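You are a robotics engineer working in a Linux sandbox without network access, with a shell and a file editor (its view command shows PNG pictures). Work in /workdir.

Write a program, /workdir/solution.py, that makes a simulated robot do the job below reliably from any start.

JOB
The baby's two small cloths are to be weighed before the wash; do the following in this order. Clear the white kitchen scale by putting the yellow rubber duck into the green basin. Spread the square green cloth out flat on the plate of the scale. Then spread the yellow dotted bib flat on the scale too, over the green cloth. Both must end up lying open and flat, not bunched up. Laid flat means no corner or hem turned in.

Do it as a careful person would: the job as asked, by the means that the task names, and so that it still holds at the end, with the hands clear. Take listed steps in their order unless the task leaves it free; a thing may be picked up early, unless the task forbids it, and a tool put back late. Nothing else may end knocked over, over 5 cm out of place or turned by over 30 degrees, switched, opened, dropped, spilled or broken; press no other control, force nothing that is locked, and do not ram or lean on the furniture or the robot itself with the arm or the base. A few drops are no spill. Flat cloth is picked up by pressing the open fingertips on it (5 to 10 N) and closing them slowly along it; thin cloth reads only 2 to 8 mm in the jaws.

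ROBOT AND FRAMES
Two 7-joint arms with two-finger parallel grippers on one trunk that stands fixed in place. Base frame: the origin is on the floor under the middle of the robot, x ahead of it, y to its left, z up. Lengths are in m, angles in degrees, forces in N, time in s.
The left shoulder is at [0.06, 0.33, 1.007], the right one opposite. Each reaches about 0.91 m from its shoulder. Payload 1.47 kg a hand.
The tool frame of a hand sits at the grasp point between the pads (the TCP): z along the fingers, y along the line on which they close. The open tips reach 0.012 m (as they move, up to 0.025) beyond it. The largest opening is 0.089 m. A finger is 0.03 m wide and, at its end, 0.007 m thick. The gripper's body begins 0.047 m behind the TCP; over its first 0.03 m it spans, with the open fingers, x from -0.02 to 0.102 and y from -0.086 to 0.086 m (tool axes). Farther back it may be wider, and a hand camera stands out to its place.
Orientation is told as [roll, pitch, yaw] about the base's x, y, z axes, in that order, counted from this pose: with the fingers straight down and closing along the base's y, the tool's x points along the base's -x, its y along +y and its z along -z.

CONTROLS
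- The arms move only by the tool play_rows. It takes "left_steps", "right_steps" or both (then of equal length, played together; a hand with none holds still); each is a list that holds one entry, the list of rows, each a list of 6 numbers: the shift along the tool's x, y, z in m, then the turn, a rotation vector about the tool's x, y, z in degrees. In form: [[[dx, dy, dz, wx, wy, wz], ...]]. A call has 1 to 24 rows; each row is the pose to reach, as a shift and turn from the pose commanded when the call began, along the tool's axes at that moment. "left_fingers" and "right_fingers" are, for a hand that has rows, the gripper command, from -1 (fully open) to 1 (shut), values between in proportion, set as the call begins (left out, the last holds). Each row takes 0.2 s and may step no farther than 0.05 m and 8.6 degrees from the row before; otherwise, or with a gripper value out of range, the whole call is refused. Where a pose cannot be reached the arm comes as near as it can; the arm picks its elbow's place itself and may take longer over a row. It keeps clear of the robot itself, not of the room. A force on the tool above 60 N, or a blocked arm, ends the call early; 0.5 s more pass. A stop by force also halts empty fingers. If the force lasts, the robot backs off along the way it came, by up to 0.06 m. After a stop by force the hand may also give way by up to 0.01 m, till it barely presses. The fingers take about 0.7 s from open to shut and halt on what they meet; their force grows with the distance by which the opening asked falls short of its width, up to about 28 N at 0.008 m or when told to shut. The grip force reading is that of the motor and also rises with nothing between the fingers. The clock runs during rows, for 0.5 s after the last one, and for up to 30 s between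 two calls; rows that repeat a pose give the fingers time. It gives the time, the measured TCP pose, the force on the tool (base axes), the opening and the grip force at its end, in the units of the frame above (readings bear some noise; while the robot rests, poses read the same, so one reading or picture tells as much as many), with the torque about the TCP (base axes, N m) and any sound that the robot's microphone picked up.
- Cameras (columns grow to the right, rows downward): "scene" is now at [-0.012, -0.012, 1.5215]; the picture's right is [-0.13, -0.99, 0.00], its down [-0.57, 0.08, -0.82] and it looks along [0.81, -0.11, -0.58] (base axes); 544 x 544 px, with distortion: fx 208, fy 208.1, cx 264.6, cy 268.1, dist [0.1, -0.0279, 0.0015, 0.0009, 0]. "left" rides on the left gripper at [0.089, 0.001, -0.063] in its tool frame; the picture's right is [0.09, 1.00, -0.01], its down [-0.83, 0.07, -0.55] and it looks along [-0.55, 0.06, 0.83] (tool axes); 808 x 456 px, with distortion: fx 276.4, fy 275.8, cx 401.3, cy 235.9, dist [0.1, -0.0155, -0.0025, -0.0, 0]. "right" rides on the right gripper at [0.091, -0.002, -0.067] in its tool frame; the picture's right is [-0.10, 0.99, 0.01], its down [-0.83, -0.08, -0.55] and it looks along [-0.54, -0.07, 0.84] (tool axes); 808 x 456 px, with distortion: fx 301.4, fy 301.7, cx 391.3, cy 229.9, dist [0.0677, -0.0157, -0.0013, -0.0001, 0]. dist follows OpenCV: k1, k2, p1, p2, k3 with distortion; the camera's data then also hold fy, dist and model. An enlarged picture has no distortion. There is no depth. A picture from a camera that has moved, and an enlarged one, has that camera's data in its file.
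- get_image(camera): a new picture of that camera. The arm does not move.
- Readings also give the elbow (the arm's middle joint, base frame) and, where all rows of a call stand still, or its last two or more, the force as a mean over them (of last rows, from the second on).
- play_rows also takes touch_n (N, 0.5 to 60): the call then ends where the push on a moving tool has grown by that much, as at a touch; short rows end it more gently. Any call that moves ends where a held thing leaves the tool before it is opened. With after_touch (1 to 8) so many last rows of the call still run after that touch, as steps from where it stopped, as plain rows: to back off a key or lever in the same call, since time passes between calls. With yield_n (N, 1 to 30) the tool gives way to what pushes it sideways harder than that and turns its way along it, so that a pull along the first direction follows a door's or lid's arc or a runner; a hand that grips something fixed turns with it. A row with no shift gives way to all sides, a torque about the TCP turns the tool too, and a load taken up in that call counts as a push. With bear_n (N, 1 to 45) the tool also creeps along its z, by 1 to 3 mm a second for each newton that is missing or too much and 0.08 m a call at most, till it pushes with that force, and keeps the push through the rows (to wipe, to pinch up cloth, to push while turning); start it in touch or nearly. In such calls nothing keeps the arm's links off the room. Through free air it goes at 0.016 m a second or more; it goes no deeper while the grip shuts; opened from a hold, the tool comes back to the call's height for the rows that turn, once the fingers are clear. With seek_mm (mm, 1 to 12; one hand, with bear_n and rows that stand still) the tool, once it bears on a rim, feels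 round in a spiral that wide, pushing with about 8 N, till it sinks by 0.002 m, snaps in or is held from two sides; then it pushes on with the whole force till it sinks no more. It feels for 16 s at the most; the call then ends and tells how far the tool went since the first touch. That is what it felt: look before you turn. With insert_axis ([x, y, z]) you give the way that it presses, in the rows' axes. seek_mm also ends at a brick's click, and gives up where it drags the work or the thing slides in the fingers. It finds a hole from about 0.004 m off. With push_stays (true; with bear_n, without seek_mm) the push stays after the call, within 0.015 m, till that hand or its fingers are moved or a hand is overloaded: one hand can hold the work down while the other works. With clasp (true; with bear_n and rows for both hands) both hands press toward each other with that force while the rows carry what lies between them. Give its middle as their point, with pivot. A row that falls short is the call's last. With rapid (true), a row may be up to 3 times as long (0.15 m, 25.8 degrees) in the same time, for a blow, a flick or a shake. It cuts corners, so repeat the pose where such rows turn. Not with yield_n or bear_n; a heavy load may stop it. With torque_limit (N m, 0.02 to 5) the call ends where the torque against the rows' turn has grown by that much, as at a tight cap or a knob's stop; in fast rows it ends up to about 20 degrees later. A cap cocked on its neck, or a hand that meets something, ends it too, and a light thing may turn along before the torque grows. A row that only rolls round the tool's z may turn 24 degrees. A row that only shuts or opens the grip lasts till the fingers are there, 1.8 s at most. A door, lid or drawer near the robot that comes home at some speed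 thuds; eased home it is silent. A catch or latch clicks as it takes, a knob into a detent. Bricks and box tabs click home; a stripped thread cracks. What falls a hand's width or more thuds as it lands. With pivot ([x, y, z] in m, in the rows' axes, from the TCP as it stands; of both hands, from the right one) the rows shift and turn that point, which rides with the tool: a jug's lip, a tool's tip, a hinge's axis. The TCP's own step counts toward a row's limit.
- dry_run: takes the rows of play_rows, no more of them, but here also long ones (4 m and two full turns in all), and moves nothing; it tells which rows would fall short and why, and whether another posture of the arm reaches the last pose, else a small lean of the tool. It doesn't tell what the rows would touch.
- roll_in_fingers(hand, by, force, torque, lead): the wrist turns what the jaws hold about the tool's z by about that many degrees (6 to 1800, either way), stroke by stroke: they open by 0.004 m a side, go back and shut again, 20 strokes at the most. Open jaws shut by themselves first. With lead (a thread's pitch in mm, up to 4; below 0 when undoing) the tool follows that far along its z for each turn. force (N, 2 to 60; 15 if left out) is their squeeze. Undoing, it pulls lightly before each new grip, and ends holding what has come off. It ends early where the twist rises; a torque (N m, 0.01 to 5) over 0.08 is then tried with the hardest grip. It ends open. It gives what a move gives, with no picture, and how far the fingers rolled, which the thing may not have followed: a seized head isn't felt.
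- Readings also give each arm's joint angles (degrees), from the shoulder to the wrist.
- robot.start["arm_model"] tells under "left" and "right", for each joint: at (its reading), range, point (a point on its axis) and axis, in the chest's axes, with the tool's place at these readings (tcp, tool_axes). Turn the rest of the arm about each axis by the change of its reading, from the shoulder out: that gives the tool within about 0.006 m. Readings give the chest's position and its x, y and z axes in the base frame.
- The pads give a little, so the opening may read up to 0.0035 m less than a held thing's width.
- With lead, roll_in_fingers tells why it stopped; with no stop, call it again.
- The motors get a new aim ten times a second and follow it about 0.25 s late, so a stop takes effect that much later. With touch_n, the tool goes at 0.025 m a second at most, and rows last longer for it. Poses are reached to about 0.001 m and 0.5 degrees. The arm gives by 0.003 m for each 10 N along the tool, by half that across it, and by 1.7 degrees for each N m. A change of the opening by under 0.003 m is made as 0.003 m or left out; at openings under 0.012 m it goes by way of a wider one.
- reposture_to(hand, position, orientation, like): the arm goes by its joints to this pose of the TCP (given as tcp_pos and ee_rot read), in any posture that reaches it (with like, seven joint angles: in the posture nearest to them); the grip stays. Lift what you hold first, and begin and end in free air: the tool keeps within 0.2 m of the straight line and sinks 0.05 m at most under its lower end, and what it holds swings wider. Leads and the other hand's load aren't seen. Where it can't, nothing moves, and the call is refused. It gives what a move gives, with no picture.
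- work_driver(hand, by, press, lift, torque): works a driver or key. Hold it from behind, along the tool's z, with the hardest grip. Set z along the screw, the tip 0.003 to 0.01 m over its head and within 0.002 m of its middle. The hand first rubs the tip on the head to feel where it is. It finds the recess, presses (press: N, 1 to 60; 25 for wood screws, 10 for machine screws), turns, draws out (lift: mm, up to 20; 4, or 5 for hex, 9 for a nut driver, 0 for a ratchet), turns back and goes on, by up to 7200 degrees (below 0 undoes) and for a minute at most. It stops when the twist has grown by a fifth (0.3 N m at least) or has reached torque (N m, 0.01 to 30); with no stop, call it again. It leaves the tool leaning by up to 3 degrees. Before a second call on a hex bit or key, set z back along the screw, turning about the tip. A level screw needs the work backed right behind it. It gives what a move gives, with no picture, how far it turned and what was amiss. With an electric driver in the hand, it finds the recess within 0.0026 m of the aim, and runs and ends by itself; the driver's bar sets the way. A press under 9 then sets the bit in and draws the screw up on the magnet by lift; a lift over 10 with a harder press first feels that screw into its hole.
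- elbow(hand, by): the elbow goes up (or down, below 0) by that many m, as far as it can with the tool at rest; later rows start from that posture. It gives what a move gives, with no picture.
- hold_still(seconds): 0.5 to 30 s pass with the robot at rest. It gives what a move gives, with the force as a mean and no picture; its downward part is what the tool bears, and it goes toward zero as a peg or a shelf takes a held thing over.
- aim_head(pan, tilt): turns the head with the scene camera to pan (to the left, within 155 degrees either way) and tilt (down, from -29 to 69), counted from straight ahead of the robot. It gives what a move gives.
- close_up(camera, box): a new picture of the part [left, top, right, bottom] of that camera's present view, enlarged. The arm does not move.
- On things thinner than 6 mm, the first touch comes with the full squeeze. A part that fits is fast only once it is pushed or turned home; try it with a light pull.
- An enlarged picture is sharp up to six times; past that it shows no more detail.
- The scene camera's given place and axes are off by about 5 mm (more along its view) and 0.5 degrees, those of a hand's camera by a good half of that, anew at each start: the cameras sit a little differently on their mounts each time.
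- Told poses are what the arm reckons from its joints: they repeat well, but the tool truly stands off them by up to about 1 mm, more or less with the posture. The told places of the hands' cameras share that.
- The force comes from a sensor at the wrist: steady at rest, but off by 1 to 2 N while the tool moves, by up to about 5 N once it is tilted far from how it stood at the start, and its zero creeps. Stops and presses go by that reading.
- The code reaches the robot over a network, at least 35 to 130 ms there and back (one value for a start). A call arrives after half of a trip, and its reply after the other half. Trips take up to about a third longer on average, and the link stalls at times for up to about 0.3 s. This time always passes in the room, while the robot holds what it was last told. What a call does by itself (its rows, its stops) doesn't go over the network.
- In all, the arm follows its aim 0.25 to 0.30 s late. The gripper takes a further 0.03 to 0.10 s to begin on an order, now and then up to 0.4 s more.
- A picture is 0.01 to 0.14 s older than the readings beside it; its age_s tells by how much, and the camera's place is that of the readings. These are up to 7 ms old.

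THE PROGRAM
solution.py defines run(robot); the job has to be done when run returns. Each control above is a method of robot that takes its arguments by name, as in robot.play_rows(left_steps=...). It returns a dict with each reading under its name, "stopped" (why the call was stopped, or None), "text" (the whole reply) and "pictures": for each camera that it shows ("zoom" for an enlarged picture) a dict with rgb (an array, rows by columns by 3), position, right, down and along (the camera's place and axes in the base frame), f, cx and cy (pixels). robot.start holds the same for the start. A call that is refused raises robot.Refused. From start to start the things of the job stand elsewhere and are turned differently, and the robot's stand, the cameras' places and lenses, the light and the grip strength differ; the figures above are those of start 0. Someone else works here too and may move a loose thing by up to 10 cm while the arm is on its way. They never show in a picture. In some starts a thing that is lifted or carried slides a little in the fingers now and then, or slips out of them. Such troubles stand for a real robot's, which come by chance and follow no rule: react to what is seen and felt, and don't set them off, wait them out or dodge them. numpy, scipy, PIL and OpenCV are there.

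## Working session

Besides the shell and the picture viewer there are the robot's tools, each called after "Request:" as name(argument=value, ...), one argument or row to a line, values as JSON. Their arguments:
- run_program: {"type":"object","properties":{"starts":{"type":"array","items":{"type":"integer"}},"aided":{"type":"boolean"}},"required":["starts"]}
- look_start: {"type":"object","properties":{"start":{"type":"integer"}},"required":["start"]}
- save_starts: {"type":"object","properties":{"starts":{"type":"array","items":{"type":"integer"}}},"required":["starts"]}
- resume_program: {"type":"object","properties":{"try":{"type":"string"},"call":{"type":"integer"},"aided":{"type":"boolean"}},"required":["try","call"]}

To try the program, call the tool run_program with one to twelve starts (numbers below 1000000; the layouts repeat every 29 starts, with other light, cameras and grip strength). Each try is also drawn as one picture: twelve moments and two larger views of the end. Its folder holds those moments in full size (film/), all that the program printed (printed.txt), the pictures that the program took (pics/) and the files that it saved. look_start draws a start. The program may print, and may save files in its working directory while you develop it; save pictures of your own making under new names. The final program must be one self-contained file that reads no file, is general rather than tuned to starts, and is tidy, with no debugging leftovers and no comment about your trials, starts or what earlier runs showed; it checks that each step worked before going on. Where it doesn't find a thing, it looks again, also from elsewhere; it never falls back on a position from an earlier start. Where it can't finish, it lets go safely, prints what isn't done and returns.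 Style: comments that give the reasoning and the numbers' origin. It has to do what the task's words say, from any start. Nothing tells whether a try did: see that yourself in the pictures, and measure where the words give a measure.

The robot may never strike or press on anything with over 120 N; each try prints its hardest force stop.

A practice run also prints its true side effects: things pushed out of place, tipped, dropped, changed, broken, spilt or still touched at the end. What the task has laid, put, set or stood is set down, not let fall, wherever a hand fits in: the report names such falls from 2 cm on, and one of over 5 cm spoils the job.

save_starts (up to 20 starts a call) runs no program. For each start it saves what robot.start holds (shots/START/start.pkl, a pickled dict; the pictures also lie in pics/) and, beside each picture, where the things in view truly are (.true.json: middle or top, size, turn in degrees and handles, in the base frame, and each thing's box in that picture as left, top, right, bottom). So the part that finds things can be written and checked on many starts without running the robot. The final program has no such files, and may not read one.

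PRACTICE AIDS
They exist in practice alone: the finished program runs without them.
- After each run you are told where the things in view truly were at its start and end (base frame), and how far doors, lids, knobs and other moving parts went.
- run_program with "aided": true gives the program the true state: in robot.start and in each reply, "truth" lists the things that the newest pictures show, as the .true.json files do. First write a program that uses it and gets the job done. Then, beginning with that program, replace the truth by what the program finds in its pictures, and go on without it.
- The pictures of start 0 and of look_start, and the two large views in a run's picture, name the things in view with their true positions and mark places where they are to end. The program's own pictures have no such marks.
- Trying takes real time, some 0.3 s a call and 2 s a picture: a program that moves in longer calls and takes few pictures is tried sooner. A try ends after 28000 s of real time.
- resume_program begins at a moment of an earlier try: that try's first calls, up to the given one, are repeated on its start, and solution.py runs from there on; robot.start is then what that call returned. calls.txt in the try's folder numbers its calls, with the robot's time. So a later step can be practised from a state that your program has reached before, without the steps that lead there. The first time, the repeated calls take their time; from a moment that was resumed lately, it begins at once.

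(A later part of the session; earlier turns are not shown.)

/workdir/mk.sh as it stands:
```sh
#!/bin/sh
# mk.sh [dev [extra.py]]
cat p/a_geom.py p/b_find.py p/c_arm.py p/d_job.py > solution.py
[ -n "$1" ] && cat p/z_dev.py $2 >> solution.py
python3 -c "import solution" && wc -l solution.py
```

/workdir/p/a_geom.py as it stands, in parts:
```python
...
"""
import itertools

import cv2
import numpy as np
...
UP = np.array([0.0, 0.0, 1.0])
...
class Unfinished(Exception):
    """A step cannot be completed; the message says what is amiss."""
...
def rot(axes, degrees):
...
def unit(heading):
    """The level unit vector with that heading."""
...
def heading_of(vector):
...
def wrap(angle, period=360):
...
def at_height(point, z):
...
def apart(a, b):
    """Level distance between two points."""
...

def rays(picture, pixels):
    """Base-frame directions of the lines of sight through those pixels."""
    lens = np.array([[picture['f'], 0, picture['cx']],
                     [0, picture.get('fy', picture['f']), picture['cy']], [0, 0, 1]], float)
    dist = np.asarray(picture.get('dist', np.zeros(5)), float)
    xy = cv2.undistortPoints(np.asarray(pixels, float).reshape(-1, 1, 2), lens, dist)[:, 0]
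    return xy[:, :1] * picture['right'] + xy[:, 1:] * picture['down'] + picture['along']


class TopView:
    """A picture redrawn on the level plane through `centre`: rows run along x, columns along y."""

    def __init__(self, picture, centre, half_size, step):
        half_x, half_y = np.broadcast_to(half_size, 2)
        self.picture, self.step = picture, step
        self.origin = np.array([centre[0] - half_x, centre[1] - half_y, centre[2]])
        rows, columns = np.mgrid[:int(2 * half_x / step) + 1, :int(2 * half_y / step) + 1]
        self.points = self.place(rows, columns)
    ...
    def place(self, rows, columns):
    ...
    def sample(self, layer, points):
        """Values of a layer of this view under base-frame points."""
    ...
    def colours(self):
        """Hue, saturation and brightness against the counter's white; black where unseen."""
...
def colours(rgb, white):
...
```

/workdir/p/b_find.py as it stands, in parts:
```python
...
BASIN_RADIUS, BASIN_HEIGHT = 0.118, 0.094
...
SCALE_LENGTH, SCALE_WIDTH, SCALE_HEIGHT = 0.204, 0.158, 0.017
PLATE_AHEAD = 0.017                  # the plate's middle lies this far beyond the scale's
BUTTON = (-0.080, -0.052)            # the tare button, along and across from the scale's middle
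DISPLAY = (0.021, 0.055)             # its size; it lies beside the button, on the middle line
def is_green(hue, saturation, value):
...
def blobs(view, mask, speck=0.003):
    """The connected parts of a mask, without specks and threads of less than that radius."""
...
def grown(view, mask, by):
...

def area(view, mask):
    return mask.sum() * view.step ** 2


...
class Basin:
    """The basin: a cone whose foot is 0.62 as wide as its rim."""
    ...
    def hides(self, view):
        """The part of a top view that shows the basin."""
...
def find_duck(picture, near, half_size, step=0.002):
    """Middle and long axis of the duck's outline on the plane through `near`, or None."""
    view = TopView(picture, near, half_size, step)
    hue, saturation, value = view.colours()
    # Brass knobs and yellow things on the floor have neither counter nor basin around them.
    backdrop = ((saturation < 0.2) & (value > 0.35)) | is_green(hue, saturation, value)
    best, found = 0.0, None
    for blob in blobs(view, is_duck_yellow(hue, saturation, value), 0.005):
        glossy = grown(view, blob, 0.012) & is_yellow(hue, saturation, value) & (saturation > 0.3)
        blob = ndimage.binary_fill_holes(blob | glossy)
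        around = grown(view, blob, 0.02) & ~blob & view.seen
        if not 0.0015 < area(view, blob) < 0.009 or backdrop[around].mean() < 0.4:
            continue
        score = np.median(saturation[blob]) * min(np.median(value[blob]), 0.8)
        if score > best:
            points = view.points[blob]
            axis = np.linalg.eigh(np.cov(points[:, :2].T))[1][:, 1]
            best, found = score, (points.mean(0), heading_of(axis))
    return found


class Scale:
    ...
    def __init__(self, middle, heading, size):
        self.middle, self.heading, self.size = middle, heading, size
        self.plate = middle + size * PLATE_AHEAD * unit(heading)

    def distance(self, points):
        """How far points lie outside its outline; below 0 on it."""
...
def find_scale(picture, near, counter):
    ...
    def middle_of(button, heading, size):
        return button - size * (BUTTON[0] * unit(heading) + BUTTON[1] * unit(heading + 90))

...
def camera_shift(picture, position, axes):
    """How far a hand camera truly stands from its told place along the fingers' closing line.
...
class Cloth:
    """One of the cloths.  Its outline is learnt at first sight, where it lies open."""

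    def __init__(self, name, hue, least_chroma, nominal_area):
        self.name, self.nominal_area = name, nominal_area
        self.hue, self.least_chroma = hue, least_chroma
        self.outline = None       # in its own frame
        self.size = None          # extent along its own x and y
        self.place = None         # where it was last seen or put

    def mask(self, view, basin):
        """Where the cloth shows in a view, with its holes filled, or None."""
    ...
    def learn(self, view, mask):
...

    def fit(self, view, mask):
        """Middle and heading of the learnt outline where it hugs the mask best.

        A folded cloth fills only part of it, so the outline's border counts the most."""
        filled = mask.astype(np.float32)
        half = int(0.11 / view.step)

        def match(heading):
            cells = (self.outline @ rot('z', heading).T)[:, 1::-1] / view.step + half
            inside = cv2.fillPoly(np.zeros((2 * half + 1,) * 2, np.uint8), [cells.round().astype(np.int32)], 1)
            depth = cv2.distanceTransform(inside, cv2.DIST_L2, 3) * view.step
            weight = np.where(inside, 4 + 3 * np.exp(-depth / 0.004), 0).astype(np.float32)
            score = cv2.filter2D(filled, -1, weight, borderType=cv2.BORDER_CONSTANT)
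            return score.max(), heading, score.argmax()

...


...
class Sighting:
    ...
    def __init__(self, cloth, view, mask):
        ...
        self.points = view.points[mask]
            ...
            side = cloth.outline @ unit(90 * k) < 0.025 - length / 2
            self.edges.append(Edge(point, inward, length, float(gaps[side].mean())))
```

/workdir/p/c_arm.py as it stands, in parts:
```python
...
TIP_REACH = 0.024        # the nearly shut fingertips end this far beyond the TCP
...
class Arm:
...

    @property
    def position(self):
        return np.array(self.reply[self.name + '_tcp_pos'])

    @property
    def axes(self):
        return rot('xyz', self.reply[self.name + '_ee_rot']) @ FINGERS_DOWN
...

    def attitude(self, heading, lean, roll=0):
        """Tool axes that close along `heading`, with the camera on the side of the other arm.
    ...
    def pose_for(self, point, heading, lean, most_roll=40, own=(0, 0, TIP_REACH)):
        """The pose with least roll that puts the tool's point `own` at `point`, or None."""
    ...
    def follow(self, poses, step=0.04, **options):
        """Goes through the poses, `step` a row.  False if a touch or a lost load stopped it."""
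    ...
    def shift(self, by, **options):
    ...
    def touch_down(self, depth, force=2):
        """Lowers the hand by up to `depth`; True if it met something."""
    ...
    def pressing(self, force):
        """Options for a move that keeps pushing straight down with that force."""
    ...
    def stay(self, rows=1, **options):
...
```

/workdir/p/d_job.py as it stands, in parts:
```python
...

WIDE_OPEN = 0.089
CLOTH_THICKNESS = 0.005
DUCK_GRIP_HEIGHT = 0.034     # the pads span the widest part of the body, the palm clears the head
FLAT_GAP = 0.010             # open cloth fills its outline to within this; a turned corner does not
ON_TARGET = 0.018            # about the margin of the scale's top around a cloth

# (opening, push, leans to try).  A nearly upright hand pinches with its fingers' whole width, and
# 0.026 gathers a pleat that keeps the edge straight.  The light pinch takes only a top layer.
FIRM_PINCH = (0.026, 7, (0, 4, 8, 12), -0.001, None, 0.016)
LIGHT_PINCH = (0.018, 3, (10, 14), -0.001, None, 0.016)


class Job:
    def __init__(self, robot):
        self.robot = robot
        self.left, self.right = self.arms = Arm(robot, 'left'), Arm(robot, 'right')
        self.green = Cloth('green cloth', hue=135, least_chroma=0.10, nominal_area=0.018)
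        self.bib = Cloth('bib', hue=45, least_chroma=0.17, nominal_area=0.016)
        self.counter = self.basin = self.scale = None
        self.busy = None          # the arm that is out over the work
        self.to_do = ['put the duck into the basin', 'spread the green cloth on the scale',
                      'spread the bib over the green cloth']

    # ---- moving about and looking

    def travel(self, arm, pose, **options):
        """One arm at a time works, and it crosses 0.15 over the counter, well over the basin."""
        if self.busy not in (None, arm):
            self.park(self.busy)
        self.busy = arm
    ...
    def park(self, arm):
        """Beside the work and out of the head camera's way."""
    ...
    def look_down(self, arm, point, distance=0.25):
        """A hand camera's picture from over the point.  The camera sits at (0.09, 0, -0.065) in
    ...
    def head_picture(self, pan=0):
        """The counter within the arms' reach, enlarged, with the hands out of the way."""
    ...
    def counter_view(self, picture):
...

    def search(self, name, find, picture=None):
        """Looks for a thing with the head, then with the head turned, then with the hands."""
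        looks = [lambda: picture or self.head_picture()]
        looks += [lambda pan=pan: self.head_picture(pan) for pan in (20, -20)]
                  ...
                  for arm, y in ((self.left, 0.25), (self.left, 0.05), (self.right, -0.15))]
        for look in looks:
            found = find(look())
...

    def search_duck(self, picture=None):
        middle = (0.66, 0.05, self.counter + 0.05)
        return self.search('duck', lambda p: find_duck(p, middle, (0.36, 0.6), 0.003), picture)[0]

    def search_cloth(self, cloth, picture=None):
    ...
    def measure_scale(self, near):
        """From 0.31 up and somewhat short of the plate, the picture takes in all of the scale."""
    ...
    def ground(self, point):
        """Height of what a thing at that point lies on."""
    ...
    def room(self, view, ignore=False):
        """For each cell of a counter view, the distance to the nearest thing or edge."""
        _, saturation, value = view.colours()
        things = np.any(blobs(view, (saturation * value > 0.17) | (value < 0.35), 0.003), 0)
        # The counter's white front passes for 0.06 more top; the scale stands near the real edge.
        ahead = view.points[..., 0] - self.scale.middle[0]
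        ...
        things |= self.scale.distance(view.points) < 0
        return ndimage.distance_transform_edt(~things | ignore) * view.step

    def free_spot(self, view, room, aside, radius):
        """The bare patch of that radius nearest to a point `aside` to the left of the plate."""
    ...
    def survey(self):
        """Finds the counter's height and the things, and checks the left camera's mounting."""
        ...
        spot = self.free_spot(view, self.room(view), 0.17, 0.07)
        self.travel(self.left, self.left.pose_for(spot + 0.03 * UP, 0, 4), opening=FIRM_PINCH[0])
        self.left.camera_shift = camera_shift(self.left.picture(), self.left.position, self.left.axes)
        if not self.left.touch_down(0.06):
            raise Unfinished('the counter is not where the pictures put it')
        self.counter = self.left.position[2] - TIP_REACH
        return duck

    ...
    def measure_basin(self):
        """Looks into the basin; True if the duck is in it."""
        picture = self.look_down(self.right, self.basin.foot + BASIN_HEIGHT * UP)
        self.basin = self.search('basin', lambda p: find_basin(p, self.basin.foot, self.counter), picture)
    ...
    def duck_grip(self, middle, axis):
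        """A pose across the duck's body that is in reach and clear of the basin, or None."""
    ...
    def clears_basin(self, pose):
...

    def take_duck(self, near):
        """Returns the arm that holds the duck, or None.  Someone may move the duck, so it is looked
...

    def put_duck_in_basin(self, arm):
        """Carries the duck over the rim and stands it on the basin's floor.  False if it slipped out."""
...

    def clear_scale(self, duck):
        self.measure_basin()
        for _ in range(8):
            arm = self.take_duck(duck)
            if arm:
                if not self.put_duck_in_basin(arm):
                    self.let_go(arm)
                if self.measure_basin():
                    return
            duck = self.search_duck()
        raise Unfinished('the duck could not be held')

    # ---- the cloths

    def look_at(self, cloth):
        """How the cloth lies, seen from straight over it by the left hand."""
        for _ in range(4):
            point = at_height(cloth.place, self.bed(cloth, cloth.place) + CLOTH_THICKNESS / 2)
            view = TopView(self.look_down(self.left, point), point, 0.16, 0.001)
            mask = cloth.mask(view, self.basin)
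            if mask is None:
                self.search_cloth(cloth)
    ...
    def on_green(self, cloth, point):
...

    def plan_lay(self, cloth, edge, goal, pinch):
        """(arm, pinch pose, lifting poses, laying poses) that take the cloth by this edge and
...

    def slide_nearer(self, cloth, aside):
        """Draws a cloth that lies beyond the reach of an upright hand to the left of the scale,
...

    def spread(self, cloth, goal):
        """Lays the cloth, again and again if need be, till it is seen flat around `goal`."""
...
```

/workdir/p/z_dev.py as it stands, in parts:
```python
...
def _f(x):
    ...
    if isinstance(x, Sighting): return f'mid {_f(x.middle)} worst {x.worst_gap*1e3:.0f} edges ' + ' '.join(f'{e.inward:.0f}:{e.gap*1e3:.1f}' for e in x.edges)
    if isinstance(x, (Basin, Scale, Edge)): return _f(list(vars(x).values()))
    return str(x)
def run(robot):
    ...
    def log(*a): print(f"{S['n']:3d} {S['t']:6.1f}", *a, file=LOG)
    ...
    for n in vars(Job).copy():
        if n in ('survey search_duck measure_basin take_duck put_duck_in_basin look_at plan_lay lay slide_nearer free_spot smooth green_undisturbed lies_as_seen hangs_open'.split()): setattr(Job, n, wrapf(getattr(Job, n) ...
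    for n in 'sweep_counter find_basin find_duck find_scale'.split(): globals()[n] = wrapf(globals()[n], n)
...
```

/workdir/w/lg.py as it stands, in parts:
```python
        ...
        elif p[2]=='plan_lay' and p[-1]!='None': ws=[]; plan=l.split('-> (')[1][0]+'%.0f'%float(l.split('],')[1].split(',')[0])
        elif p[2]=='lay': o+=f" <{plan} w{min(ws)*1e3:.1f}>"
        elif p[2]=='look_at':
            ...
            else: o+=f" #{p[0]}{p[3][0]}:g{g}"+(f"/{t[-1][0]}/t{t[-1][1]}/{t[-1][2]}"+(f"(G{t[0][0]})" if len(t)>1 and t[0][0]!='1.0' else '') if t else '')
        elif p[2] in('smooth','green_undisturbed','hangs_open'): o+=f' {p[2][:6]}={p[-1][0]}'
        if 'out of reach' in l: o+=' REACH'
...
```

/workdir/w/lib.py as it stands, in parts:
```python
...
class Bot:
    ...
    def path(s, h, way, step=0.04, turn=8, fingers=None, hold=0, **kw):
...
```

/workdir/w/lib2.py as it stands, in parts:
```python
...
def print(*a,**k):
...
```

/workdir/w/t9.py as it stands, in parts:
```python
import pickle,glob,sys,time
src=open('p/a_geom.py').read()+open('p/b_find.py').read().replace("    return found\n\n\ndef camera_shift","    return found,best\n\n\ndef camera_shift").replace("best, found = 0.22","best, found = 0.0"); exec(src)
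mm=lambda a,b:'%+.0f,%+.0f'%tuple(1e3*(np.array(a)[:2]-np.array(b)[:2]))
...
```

```bash
cd /workdir && cp -r p p_old && python3 - <<'E'
import re
a=open('p/a_geom.py').read()
i=a.index('def rays('); j=a.index('class TopView')
a=a[:i]+a[j:]
a=a.replace("import itertools\n","import itertools\nfrom typing import NamedTuple\n")
open('p/a_geom.py','w').write(a)

b=open('p/b_find.py').read()
b=b.replace("""    # Brass knobs and yellow things on the floor have neither counter nor basin around them.
""","""    # Brass knobs and yellow things on the floor are dim, with little counter or basin around them.
""")
b=b.replace("""    best, found = 0.0, None
    for blob in blobs(view, is_duck""","""    best, found = 0.25, None
    for blob in blobs(view, is_duck""")
b=b.replace("""        if not 0.0015 < area(view, blob) < 0.009 or backdrop[around].mean() < 0.4:
            continue
        score = np.median(saturation[blob]) * min(np.median(value[blob]), 0.8)
        if score > best:
""","""        if not 0.0015 < area(view, blob) < 0.009:       # all of it covers 0.004
            continue
        score = np.median((saturation * np.minimum(value, 0.8))[blob]) * backdrop[around].mean()
        if score > best:
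""")
b=b.replace("""        self.plate = middle + size * PLATE_AHEAD * unit(heading)
""","""        self.plate = middle + size * PLATE_AHEAD * unit(heading)
        self.button = middle + size * rot('z', heading) @ BUTTON
""")
b=b.replace("BUTTON = (-0.080, -0.052)            #","BUTTON = (-0.080, -0.052, 0)         #")
b=b.replace("button - size * (BUTTON[0] * unit(heading) + BUTTON[1] * unit(heading + 90))","button - size * (BUTTON[0] * unit(heading) + BUTTON[1] * unit(heading + 90))")
b=b.replace("""    def __init__(self, name, hue, least_chroma, nominal_area):
        self.name, self.nominal_area = name, nominal_area
""","""    def __init__(self, name, hue, least_chroma, nominal_area, pinch):
        self.name, self.nominal_area, self.pinch = name, nominal_area, pinch
""")
b=b.replace("""        self.place = None         # where it was last seen or put
""","""        self.place = None         # where it was last seen or put
        self.last_held = None     # inward heading of the edge by which it was last taken
""")
i=b.index('    def fit(self'); 
b=b[:i]+'''    def fit(self, view, shown, hidden=False):
        """Middle and heading of the learnt outline where it hugs the cloth best, and for each
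        point of the outline its gap to where the cloth is shown or may be hidden.

        A folded cloth fills only part of the outline, so its border counts the most."""
        filled = np.where(shown, 1, 0.6 * hidden).astype(np.float32)
        half = int(0.11 / view.step)

        def match(heading):
            cells = (self.outline @ rot('z', heading).T)[:, 1::-1] / view.step + half
            blank = np.zeros((2 * half + 1, 2 * half + 1), np.uint8)
            inside = cv2.fillPoly(blank, [cells.round().astype(np.int32)], 1)
            depth = cv2.distanceTransform(inside, cv2.DIST_L2, 3) * view.step
            weight = np.where(inside, 4 + 3 * np.exp(-depth / 0.004), 0).astype(np.float32)
            score = cv2.filter2D(filled, -1, weight, borderType=cv2.BORDER_CONSTANT)
            return score.max(), heading, score.argmax()

        rough = max(map(match, range(-180, 180, 5)))[1]
        _, heading, cell = max(map(match, range(rough - 4, rough + 5)))
        middle = view.points.reshape(-1, 3)[cell]
        border = middle + self.outline @ rot('z', heading).T
        return middle, heading, view.sample(distance_from(view, filled > 0), border)


class Edge(NamedTuple):
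    """A side of a cloth as it lies now."""
    point: np.ndarray         # on the cloth's border, halfway along this side
    inward: float             # heading from there across the cloth
    length: float             # of the open cloth, along that heading
    gap: float                # how far, on average, this side falls short of the open outline
    recess: float             # how far the point lies within that length, as at the bib's neck


class Sighting:
    """How a cloth lies, from its mask in a top view."""

    def __init__(self, cloth, view, mask):
        self.view, self.mask, self.points = view, mask, view.points[mask]
        self.centroid = self.points.mean(0)
        self.middle, heading, gaps = cloth.fit(view, mask)
        self.worst_gap = float(gaps.max())
        self.worst_point = self.middle + rot('z', heading) @ cloth.outline[gaps.argmax()]
        self.edges = []
        for k in range(4):
            inward, length = wrap(heading + 90 * k), cloth.size[k % 2]
            along, across, _ = ((self.points - self.middle) @ rot('z', inward)).T
            line = np.clip(0, across.min() + 0.02, across.max() - 0.02)
            start = np.median([along[abs(across - line - strip) < 0.002].min(initial=length / 2)
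                               for strip in np.linspace(-0.012, 0.012, 7)])
            point = self.middle + start * unit(inward) + line * unit(inward + 90)
            side = cloth.outline @ unit(90 * k) < 0.025 - length / 2
            self.edges.append(Edge(point, inward, length, gaps[side].mean(), start + length / 2))

    def distance(self, points):
        """How far points lie outside the cloth."""
        return self.view.sample(distance_from(self.view, self.mask), points)


'''
b=b.replace('''def area(view, mask):''','''def distance_from(view, mask):
    return ndimage.distance_transform_edt(~mask) * view.step


def area(view, mask):''')
open('p/b_find.py','w').write(b)

d=open('p/d_job.py').read()
i=d.index("FLAT_GAP = "); j=d.index("class Job:")
d=d[:i]+'''ON_TARGET = 0.018            # about the margin of the scale's top around a cloth

# By how much a cloth falls short of its open outline.  Up to FLAT it is the ripple of a hem and the
# error of the picture; under SLACK no hem can be turned in, since the cloth bends in a loop that
# takes up more; past PLEATED it is folded over, which only hanging it up undoes.
FLAT, SLACK, PLEATED = 0.008, 0.012, 0.032


class Pinch(NamedTuple):
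    """A way to take a cloth by its edge."""
    opening: float            # between the fingertips as they come down: the pleat that they gather
    overhang: float           # how far the outer fingertip stays off the hem
    push: float
    leans: tuple              # of the hand, best first


# A nearly upright hand pinches with its fingers' whole width, and the pleat keeps the edge straight.
# The bib sags more, so it needs a deeper pleat, with all of its hem in it.  A leaning hand that
# presses lightly with the fingers' corners takes only the upper of two layers.
GREEN_PINCH = Pinch(opening=0.026, overhang=0.001, push=7, leans=(0, 4, 8, 12))
BIB_PINCH = Pinch(opening=0.034, overhang=0.005, push=7, leans=(0, 4, 8, 12))
LIGHT_PINCH = Pinch(opening=0.016, overhang=0.002, push=3, leans=(12, 16, 20))


'''+d[j:]
d=d.replace("""Cloth('green cloth', hue=135, least_chroma=0.10, nominal_area=0.018)""","""Cloth('green cloth', hue=135, least_chroma=0.10, nominal_area=0.018,
                           pinch=GREEN_PINCH)""")
d=d.replace("""least_chroma=0.17, nominal_area=0.016)""","""least_chroma=0.17, nominal_area=0.016, pinch=BIB_PINCH)""")
d=d.replace("""        self.to_do = ['put the duck into the basin', 'spread the green cloth on the scale',
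                      'spread the bib over the green cloth']
""","""        self.steps_done = 0
""")
d=d.replace("""WIDE_OPEN = 0.089
""","""STEPS = ('put the duck into the basin', 'spread the green cloth flat on the scale',
         'spread the bib flat over the green cloth')
WIDE_OPEN = 0.089
""")
d=d.replace("""    def search(self, name, find, picture=None):
        \"\"\"Looks for a thing with the head, then with the head turned, then with the hands.\"\"\"
""","""    def search(self, name, find, picture=None, skip=0):
        \"\"\"Looks for a thing with the head, then with the head turned, then with the hands.
        `picture` stands for the first look, and `skip` looks are left out.\"\"\"
""")
d=d.replace("for look in looks:","for look in looks[skip:]:")
d=d.replace("""    def search_duck(self, picture=None):
        middle = (0.66, 0.05, self.counter + 0.05)
        return self.search('duck', lambda p: find_duck(p, middle, (0.36, 0.6), 0.003), picture)[0]
""","""    def search_duck(self, picture=None, skip=0):
        def find(picture):
            return find_duck(picture, (0.66, 0.05, self.counter + 0.05), (0.36, 0.6), 0.003)

        return self.search('duck', find, picture, skip)[0]
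""")
d=d.replace("""        things = np.any(blobs(view, (saturation * value > 0.17) | (value < 0.35), 0.003), 0)
""","""        things = np.zeros_like(view.seen)
        for blob in blobs(view, (saturation * value > 0.17) | (value < 0.35)):    # coloured or dark
            things |= blob
""")
d=d.replace("return ndimage.distance_transform_edt(~things | ignore) * view.step","return distance_from(view, things & np.logical_not(ignore))")
d=d.replace("""        self.travel(self.left, self.left.pose_for(spot + 0.03 * UP, 0, 4), opening=FIRM_PINCH[0])
        self.left.camera_shift = camera_shift(self.left.picture(), self.left.position, self.left.axes)
        if not self.left.touch_down(0.06):
            raise Unfinished('the counter is not where the pictures put it')
        self.counter = self.left.position[2] - TIP_REACH
""","""        arm = self.left
        self.travel(arm, arm.pose_for(spot + 0.03 * UP, 0, 4), opening=0.026)
        arm.camera_shift = camera_shift(arm.picture(), arm.position, arm.axes)
        if not arm.touch_down(0.06):
            raise Unfinished('the counter is not where the pictures put it')
        self.counter = arm.position[2] - TIP_REACH
""")
d=d.replace("self.look_down(self.right, self.basin.foot + BASIN_HEIGHT * UP)","self.look_down(self.right, self.basin.foot + BASIN_HEIGHT * UP, 0.3)")
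i=d.index("    def take_duck("); j=d.index("    def put_duck_in_basin(")
d=d[:i]+'''    def sight_duck(self, picture, near):
        """The body is widest 0.04 over what it stands on."""
        return find_duck(picture, at_height(near, self.ground(near) + 0.04), 0.2)

    def take_duck(self, middle, axis):
        """Returns the arm that holds the duck, or None.  Someone may have moved the duck, so it is
        looked at once more from just above, and the hand stops at a touch on its way down."""
        arm, (position, axes) = self.duck_grip(middle, axis)
        self.travel(arm, (position + 0.065 * UP, axes), opening=WIDE_OPEN, step=0.03)
        now = self.sight_duck(arm.picture(), middle)
        if now is None or apart(now[0], middle) > 0.014:       # the open fingers' clearance
            return None
        arm.follow([(position, axes)], step=0.005, touch_n=3)
        if arm.position[2] < position[2] + 0.012:
            arm.stay(opening=0)
            if arm.opening > 0.04:        # the body; the head alone is narrower
                return arm
            arm.stay(opening=WIDE_OPEN)
        arm.follow([(position + 0.08 * UP, axes)], step=0.02)
        return None

'''+d[j:]
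i=d.index("    def clear_scale("); j=d.index("    # ---- the cloths")
d=d[:i]+'''    def clear_scale(self, duck):
        """Moves the duck, which is thought to be at `duck`, till it is seen in the basin."""
        self.measure_basin()
        false_leads = 0
        for _ in range(10):
            picture = self.look_down(self.right, at_height(duck, self.ground(duck)), 0.26)
            seen = self.sight_duck(picture, duck)
            if seen and apart(seen[0], duck) > 0.05:        # seen too much from the side to measure
                duck = seen[0]
                continue
            arm = seen and self.take_duck(*seen)
            if arm:
                if not self.put_duck_in_basin(arm):
                    self.let_go(arm)
                if self.measure_basin():
                    return
            false_leads = 0 if seen else false_leads + 1
            duck = self.search_duck(skip=max(0, false_leads - 1))
        raise Unfinished('the duck could not be held')

'''+d[j:]
i=d.index("    def plan_lay("); j=d.index("    def slide_nearer(")
d=d[:i]+'''    def may_press(self, pose, opening):
        """True if the pose is in reach, clear of the basin, and the fingertips miss the button."""
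        if pose is None or not self.clears_basin(pose):
            return False
        tip = pose[0] + TIP_REACH * pose[1][:, 2]
        across, along, _ = abs(at_height(self.scale.button - tip, 0) @ pose[1])
        return across > 0.03 or along > opening / 2 + 0.026

    def plan_lay(self, cloth, edge, goal, pinch):
        """(arm, pinch pose, lifting poses, laying poses) that take the cloth by this edge and
        spread it around `goal`, square to the scale; None if no hand can."""
        inward, across = unit(edge.inward), unit(edge.inward + 90)
        outer = edge.point - pinch.overhang * inward
        for _ in range(6):       # beside the scale, the outer finger's back must not land on it
            back = outer - 0.013 * inward + np.outer([-0.015, 0.015], across)
            if self.scale.distance(back).min() < 0 < self.scale.distance(edge.point):
                outer = outer + 0.0025 * inward
        grip = outer + pinch.opening / 2 * inward
        grip[2] = self.ground(grip) + CLOTH_THICKNESS * self.on_green(cloth, cloth.place)
        hang = edge.length - (outer - edge.point) @ inward - pinch.opening     # fingertips to hem
        bed = self.bed(cloth, goal)
        high = max(bed, grip[2], self.counter + SCALE_HEIGHT) + hang + 0.022
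        # Rising toward the cloth's middle peels it off instead of dragging it.
        lift = [grip + 0.005 * inward + 0.04 * UP, at_height(grip + 0.05 * inward, high)]
        # The hem lands first; then the hand backs away and down, so the cloth unrolls after it.  It
        # ends a finger's width over the bed, where the pleat has room to spring open.
        way = [(0.012, high - bed), (0.008, hang + 0.012), (-0.025, hang - 0.015),
               (0.015 - hang, 0.04), (-hang, 0.017)]
        turns = sorted((wrap(self.scale.heading + 90 * k - edge.inward) for k in range(4)), key=abs)
        for turn, lean, arm in itertools.product(turns[:3], pinch.leans, self.arms):
            ahead = unit(edge.inward + turn)
            hem = at_height(goal, bed) + ahead * edge.length / 2
            lay = [hem + ahead * along + UP * up for along, up in way]
            heading = wrap(edge.inward + turn / 2, 180) - turn / 2
            # With more than 4 degrees of roll the inner finger would miss the cloth.
            first = arm.pose_for(grip, heading, lean, 4)
            poses = ([arm.pose_for(point, heading, lean) for point in lift]
                     + [arm.pose_for(point, heading + turn, lean) for point in lay])
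            if self.may_press(first, pinch.opening) and all(p and self.clears_basin(p) for p in poses):
                return arm, first, poses[:3], poses[3:]
        return None

    def press_on(self, cloth, seen, arm, pose, opening, push):
        """Sets the fingertips on the cloth.  False if it no longer lies as it was seen."""
        self.travel(arm, (pose[0] + 0.035 * UP, pose[1]), opening=opening, step=0.03)
        view = TopView(arm.picture(), seen.view.points.mean((0, 1)), 0.16, 0.002)
        mask = cloth.mask(view, self.basin)
        if mask is None or np.percentile(seen.distance(view.points[mask]), 90) > 0.012:
            return False
        return arm.touch_down(0.05) and arm.stay(4, **arm.pressing(push))

    def lay(self, cloth, seen, goal):
        """One try at spreading the cloth around `goal`.  A fold opens when the cloth hangs from the
        edge opposite, so whole and straight edges come first, the one nearest the robot foremost,
        and one that has just left the cloth creased comes later."""
        def drawback(edge):
            again = cloth.last_held is not None and abs(wrap(edge.inward - cloth.last_held)) < 45
            return (edge.gap + 0.3 * max(0, edge.recess - 0.01) + 0.002 * abs(edge.inward) / 90
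                    + 0.005 * (again and seen.worst_gap > SLACK))

        pinch = LIGHT_PINCH if self.on_green(cloth, cloth.place) else cloth.pinch
        plans = (self.plan_lay(cloth, edge, goal, pinch) for edge in sorted(seen.edges, key=drawback))
        plan = next(filter(None, plans), None)
        if plan is None:
            if cloth is self.green and apart(self.bib.place, cloth.place) < 0.25:
                self.slide_nearer(self.bib, 0.37)       # it lies in the way
            self.slide_nearer(cloth, 0.19)
            return
        arm, first, lifting, laying = plan
        if self.press_on(cloth, seen, arm, first, pinch.opening, pinch.push):
            arm.stay(opening=0)
            cloth.last_held = heading_of(seen.middle - first[0])
            if arm.holds and arm.follow(lifting, step=0.013) and arm.holds:
                arm.follow(laying, step=0.010)
                cloth.place, cloth.last_held = goal, heading_of(goal - laying[-1][0])
            arm.stay(opening=0.042)
        arm.shift(0.04 * UP, step=0.02)

    def smooth(self, cloth, seen):
        """Draws pleats out by opening the fingers while they press lightly on the cloth, first at
        the side that falls short and then at the opposite one.  Returns how the cloth lies then."""
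        for turn in 0, 2, 0:
            if not FLAT < seen.worst_gap < PLEATED:
                break
            edge = seen.edges[(np.argmax([e.gap for e in seen.edges]) + turn) % 4]
            inward, across = unit(edge.inward), unit(edge.inward + 90)
            opening = min(0.06, WIDE_OPEN - seen.worst_gap - 0.008)
            aside = np.clip((seen.worst_point - edge.point) @ across, -0.03, 0.03)
            point = edge.point + (0.009 + opening / 2) * inward + aside * across
            point[2] = self.bed(cloth, cloth.place)
            poses = ((arm, arm.pose_for(point, wrap(edge.inward, 180), lean, 3))
                     for lean in range(0, 25, 4) for arm in self.arms)
            arm, pose = next((p for p in poses if self.may_press(p[1], WIDE_OPEN)), (None, None))
            if arm is None:
                continue
            if self.press_on(cloth, seen, arm, pose, opening, 4):
                arm.stay(5, opening=opening + seen.worst_gap + 0.008, **arm.pressing(4))
            arm.shift(0.04 * UP, step=0.015)
            seen = self.look_at(cloth)
        return seen

'''+d[j:]
i=d.index("    def spread(")
d=d[:i]+'''    def settled(self, cloth, goal, within=ON_TARGET):
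        """Looks at the cloth and smooths it if it is in its place.  Returns (done, how it lies)."""
        seen = self.look_at(cloth)
        if apart(seen.middle, goal) < within:
            seen = self.smooth(cloth, seen)
        return seen.worst_gap < SLACK and apart(seen.middle, goal) < within, seen

    def spread(self, cloth, goal, within=ON_TARGET):
        """Lays the cloth, again and again if need be, till it is seen flat around `goal`."""
        for _ in range(10):
            done, seen = self.settled(cloth, goal, within)
            if done:
                return
            self.lay(cloth, seen, goal)
        raise Unfinished(f'the {cloth.name} does not come to lie flat')

    def set_bib_aside(self):
        """Spreads the bib on the bare counter, where handling it cannot upset the green cloth."""
        view = self.counter_view(self.head_picture())
        mask = self.bib.mask(view, self.basin)
        itself = mask is not None and grown(view, mask, 0.009) & (self.scale.distance(view.points) > 0)
        self.spread(self.bib, self.free_spot(view, self.room(view, itself), 0.2, 0.105), 0.04)

    def cover_green(self, goal):
        """Lays the bib over the green cloth.  True if both then lie flat in their place."""
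        for _ in range(6):
            done, seen = self.settled(self.bib, goal)
            if self.on_green(self.bib, self.bib.place):
                return done and self.green_lies_flat_under(seen)
            if seen.worst_gap > SLACK:
                self.set_bib_aside()
            else:
                self.lay(self.bib, seen, goal)
        return False

    def green_lies_flat_under(self, bib):
        """The green cloth shows along the bib's sides, at its corners and through its neck."""
        shown = is_green(*bib.view.colours()) & ~self.basin.hides(bib.view)
        middle, _, gaps = self.green.fit(bib.view, shown, hidden=grown(bib.view, bib.mask, 0.002))
        return gaps.max() < SLACK and apart(middle, self.scale.plate) < ON_TARGET + 0.005

    # ---- the whole

    def let_go(self, arm):
        """Sets down what the hand still holds, and opens it."""
        if arm.shut:
            arm.stay(opening=0)       # after a slip, the fingers may not have met yet
            if arm.holds:
                arm.touch_down(arm.position[2] - self.counter)
            arm.stay(opening=WIDE_OPEN)

    def work(self):
        self.clear_scale(self.survey())
        for attempt in range(4):
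            self.steps_done = 1
            if attempt:       # pulling at the bib where it lies would crumple the cloth under it
                self.set_bib_aside()
            self.measure_scale(self.scale.plate)
            # The bib's hem lands a little short of the green one, or it would catch and roll it up.
            stagger = 0.004 * unit(self.scale.heading)
            self.spread(self.green, self.scale.plate + stagger)
            self.steps_done = 2
            if self.cover_green(self.scale.plate - stagger):
                self.steps_done = 3
                return
        raise Unfinished('the bib does not come to lie flat')

    def withdraw(self):
        if self.busy:
            self.let_go(self.busy)
            self.park(self.busy)


def run(robot):
    job = Job(robot)
    for part in job.work, job.withdraw:
        try:
            part()
        except (Unfinished, robot.Refused) as trouble:
            print(f'Stopped: {trouble}.')
    left_over = STEPS[job.steps_done:]
    print('Not done: ' + '; '.join(left_over) + '.' if left_over else 'Done.')
'''
open('p/d_job.py','w').write(d)
c=open('p/c_arm.py').read()
c=c.replace('''    def attitude(self''','''    @property
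    def holds(self):
        """Empty jaws shut to nothing; cloth keeps them at least 0.002 apart."""
        return self.shut and self.opening > 0.001

    def attitude(self''')
open('p/c_arm.py','w').write(c)
E
./mk.sh && cat > w/t11.py <<'E'
# offline: green under bib check
import sys,glob,pickle; sys.path.insert(0,'.')
from solution import *
for f in sorted(glob.glob('runs/%s_*/shots.pkl'%sys.argv[1])):
    G=Cloth('g',135,0.10,0.018,None); B=Cloth('b',45,0.17,0.016,None); o=f.split('/')[1]
    for n,p,t,tag in pickle.load(open(f,'rb')):
        if tag!='look_at' or p['rgb'].shape[1]!=808 or 'kitchen scale pan' not in t: continue
        z=np.ravel(t['drip basin']['foot_top_z'])[0]; bas=Basin(at_height(t['drip basin']['centre'],z),0.12); pan=np.array(t['kitchen scale pan']['top'])
        g,b=t['wiping cloth'],t['baby bib']
        if G.outline is None:
            v=TopView(p,at_height(g['centre'],z+0.003),0.16,0.001); m=G.mask(v,bas)
            if m is not None and area(v,m)>0.0155: G.learn(v,m)
            continue
        if apart(b['centre'],pan)>0.04: continue
        v=TopView(p,at_height(pan,pan[2]+0.007),0.16,0.001); m=B.mask(v,bas)
        if m is None: continue
        mid,_,gaps=G.fit(v,is_green(*v.colours())&~bas.hides(v),grown(v,m,0.002))
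        o+=f" #{n}:{gaps.max()*1e3:.0f}/{g['lies_open']}/d{1e3*apart(mid,np.mean(g['own_corners'],0)):.0f}"
    print(o)
E
python3 w/t11.py '01[12]'
```

```text
1038 solution.py
011_start10 #58:7/1.0/d6 #68:7/1.0/d1 #70:8/1.0/d1 #78:10/1.0/d2 #86:11/1.0/d4 #96:8/1.0/d2 #106:13/1.0/d6 #116:28/0.61/d21
011_start14 #85:6/1.0/d3
011_start3 #67:6/1.0/d7 #77:5/1.0/d3
011_start9 #60:5/1.0/d1 #70:16/0.84/d16 #80:29/0.86/d24 #90:29/0.86/d14 #100:28/0.86/d20 #110:20/0.86/d9 #120:19/0.87/d8
012_start1 #60:6/1.0/d4 #68:5/1.0/d4 #78:5/1.0/d3
012_start10 #60:11/1.0/d6 #67:11/1.0/d6 #74:6/1.0/d2
012_start11 #67:4/1.0/d6 #75:4/1.0/d6 #85:4/1.0/d6 #93:4/1.0/d6 #103:3/1.0/d3 #110:4/1.0/d4 #118:4/1.0/d4 #128:5/1.0/d8
012_start12 #59:3/1.0/d6 #67:4/1.0/d6 #77:3/1.0/d6
012_start13 #59:5/1.0/d3
012_start15 #68:4/1.0/d1
012_start2 #59:5/1.0/d3
012_start3 #59:13/0.89/d7
012_start5 #61:8/0.95/d5
012_start6 #59:7/0.97/d3
012_start7 #68:5/1.0/d2
012_start8
```

```bash
cd /workdir && cat > w/t12.py <<'E'
import sys,glob,pickle; sys.path.insert(0,'.')
from solution import *
from PIL import Image
ims=[]
for spec in sys.argv[1:]:
    r,s,c=spec.split(':'); f=f'runs/{r}_start{s}/shots.pkl'
    G=Cloth('g',135,0.10,0.018,None); B=Cloth('b',45,0.17,0.016,None)
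    for n,p,t,tag in pickle.load(open(f,'rb')):
        if tag!='look_at' or p['rgb'].shape[1]!=808 or 'kitchen scale pan' not in t: continue
        z=np.ravel(t['drip basin']['foot_top_z'])[0]; bas=Basin(at_height(t['drip basin']['centre'],z),0.12); pan=np.array(t['kitchen scale pan']['top'])
        g,b=t['wiping cloth'],t['baby bib']
        if G.outline is None:
            v=TopView(p,at_height(g['centre'],z+0.003),0.16,0.001); m=G.mask(v,bas)
            if m is not None and area(v,m)>0.0155: G.learn(v,m)
            continue
        if n!=c: continue
        v=TopView(p,at_height(pan,pan[2]+0.007),0.11,0.001); m=B.mask(v,bas); sh=is_green(*v.colours())&~bas.hides(v)
        mid,h,gaps=G.fit(v,sh,grown(v,m,0.002))
        im=cv2.resize(v.rgb.clip(0,255).astype(np.uint8),None,fx=1.5,fy=1.5)
        for mk,col in((sh,(0,0,255)),):
            cs=cv2.findContours(cv2.resize(mk.astype(np.uint8),None,fx=1.5,fy=1.5),cv2.RETR_LIST,cv2.CHAIN_APPROX_NONE)[0]; cv2.drawContours(im,cs,-1,col,1)
        for q,gp in zip(mid+G.outline@rot('z',h).T,gaps):
            i,j=((q-v.origin)[:2]/v.step*1.5).astype(int); im[i,j]=(255,0,0)
        ims.append(im[::-1,::-1])
Image.fromarray(np.hstack(ims)).save('w/o.png')
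E
python3 w/t12.py 012:10:60 012:5:61 012:3:59 012:15:68
```

```text
(no output)
```

View /workdir/w/o.png

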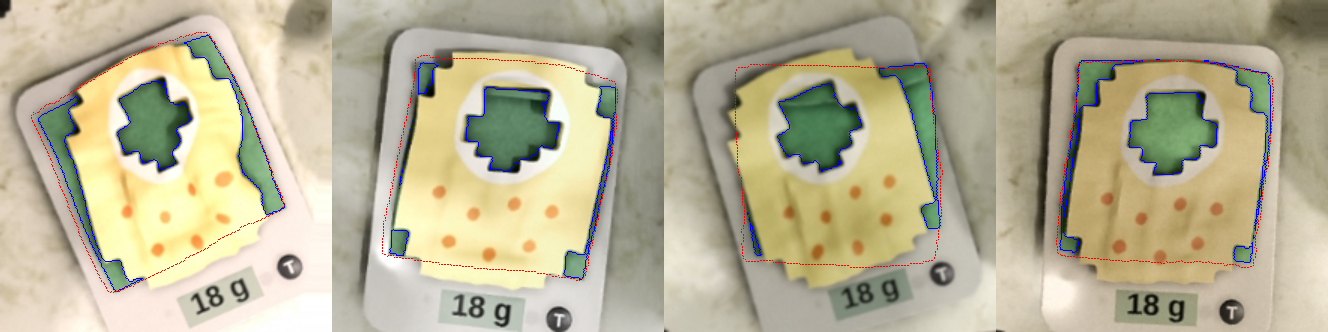

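```bash
cd /workdir && python3 - <<'E'
b=open('p/b_find.py').read()
b=b.replace("""    recess: float             # how far the point lies within that length, as at the bib's neck
""","").replace("gaps[side].mean(), start + length / 2))","gaps[side].mean()))")
open('p/b_find.py','w').write(b)
d=open('p/d_job.py').read()
d=d.replace("""            return (edge.gap + 0.3 * max(0, edge.recess - 0.01) + 0.002 * abs(edge.inward) / 90
                    + 0.005 * (again and seen.worst_gap > SLACK))
""","""            return edge.gap + 0.002 * abs(edge.inward) / 90 + 0.005 * (again and seen.worst_gap > SLACK)
""").replace("so whole and straight edges come first","so whole edges come first")
open('p/d_job.py','w').write(d)
z=open('p/z_dev.py').read()
z=z.replace("    if isinstance(x, (Basin, Scale, Edge))","    if isinstance(x, (Basin, Scale))")
z=z.replace("smooth green_undisturbed lies_as_seen hangs_open","press_on green_lies_flat_under set_bib_aside cover_green")
open('p/z_dev.py','w').write(z)
l=open('w/lg.py').read()
l=l.replace("""elif p[2] in('smooth','green_undisturbed','hangs_open'): o+=f' {p[2][:6]}={p[-1][0]}'""","""elif p[2]=='press_on': o+=' p' if p[-1]=='True' else ' PRESS-FAIL'
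        elif p[2]=='green_lies_flat_under' and p[-1]!='True': o+=' GREEN-BAD'
        elif p[2]=='cover_green': o+=' OK |' if p[-1]=='True' else ' BAD |'
        elif p[2]=='UNF': o+=' '+' '.join(p[2:])""")
l=l.replace("""o+=f" <{plan} w{min(ws)*1e3:.1f}>\"""","""o+=f"<{plan} w{min(ws)*1e3:.1f}>"; plan='-'""").replace("ws=[]; n=0","ws=[]; plan='-'")
open('w/lg.py','w').write(l)
E
cat > w/x2.py <<'E'
def experiment(robot, log, T):
    j = Job(robot)
    try:
        j.work(); j.set_bib_aside(); j.clear_scale = lambda d: None; j.survey = lambda: None; j.work()
    except Unfinished as e: log('UNF', e)
    j.withdraw()
E
./mk.sh dev w/x2.py
```

```text
1093 solution.py
```

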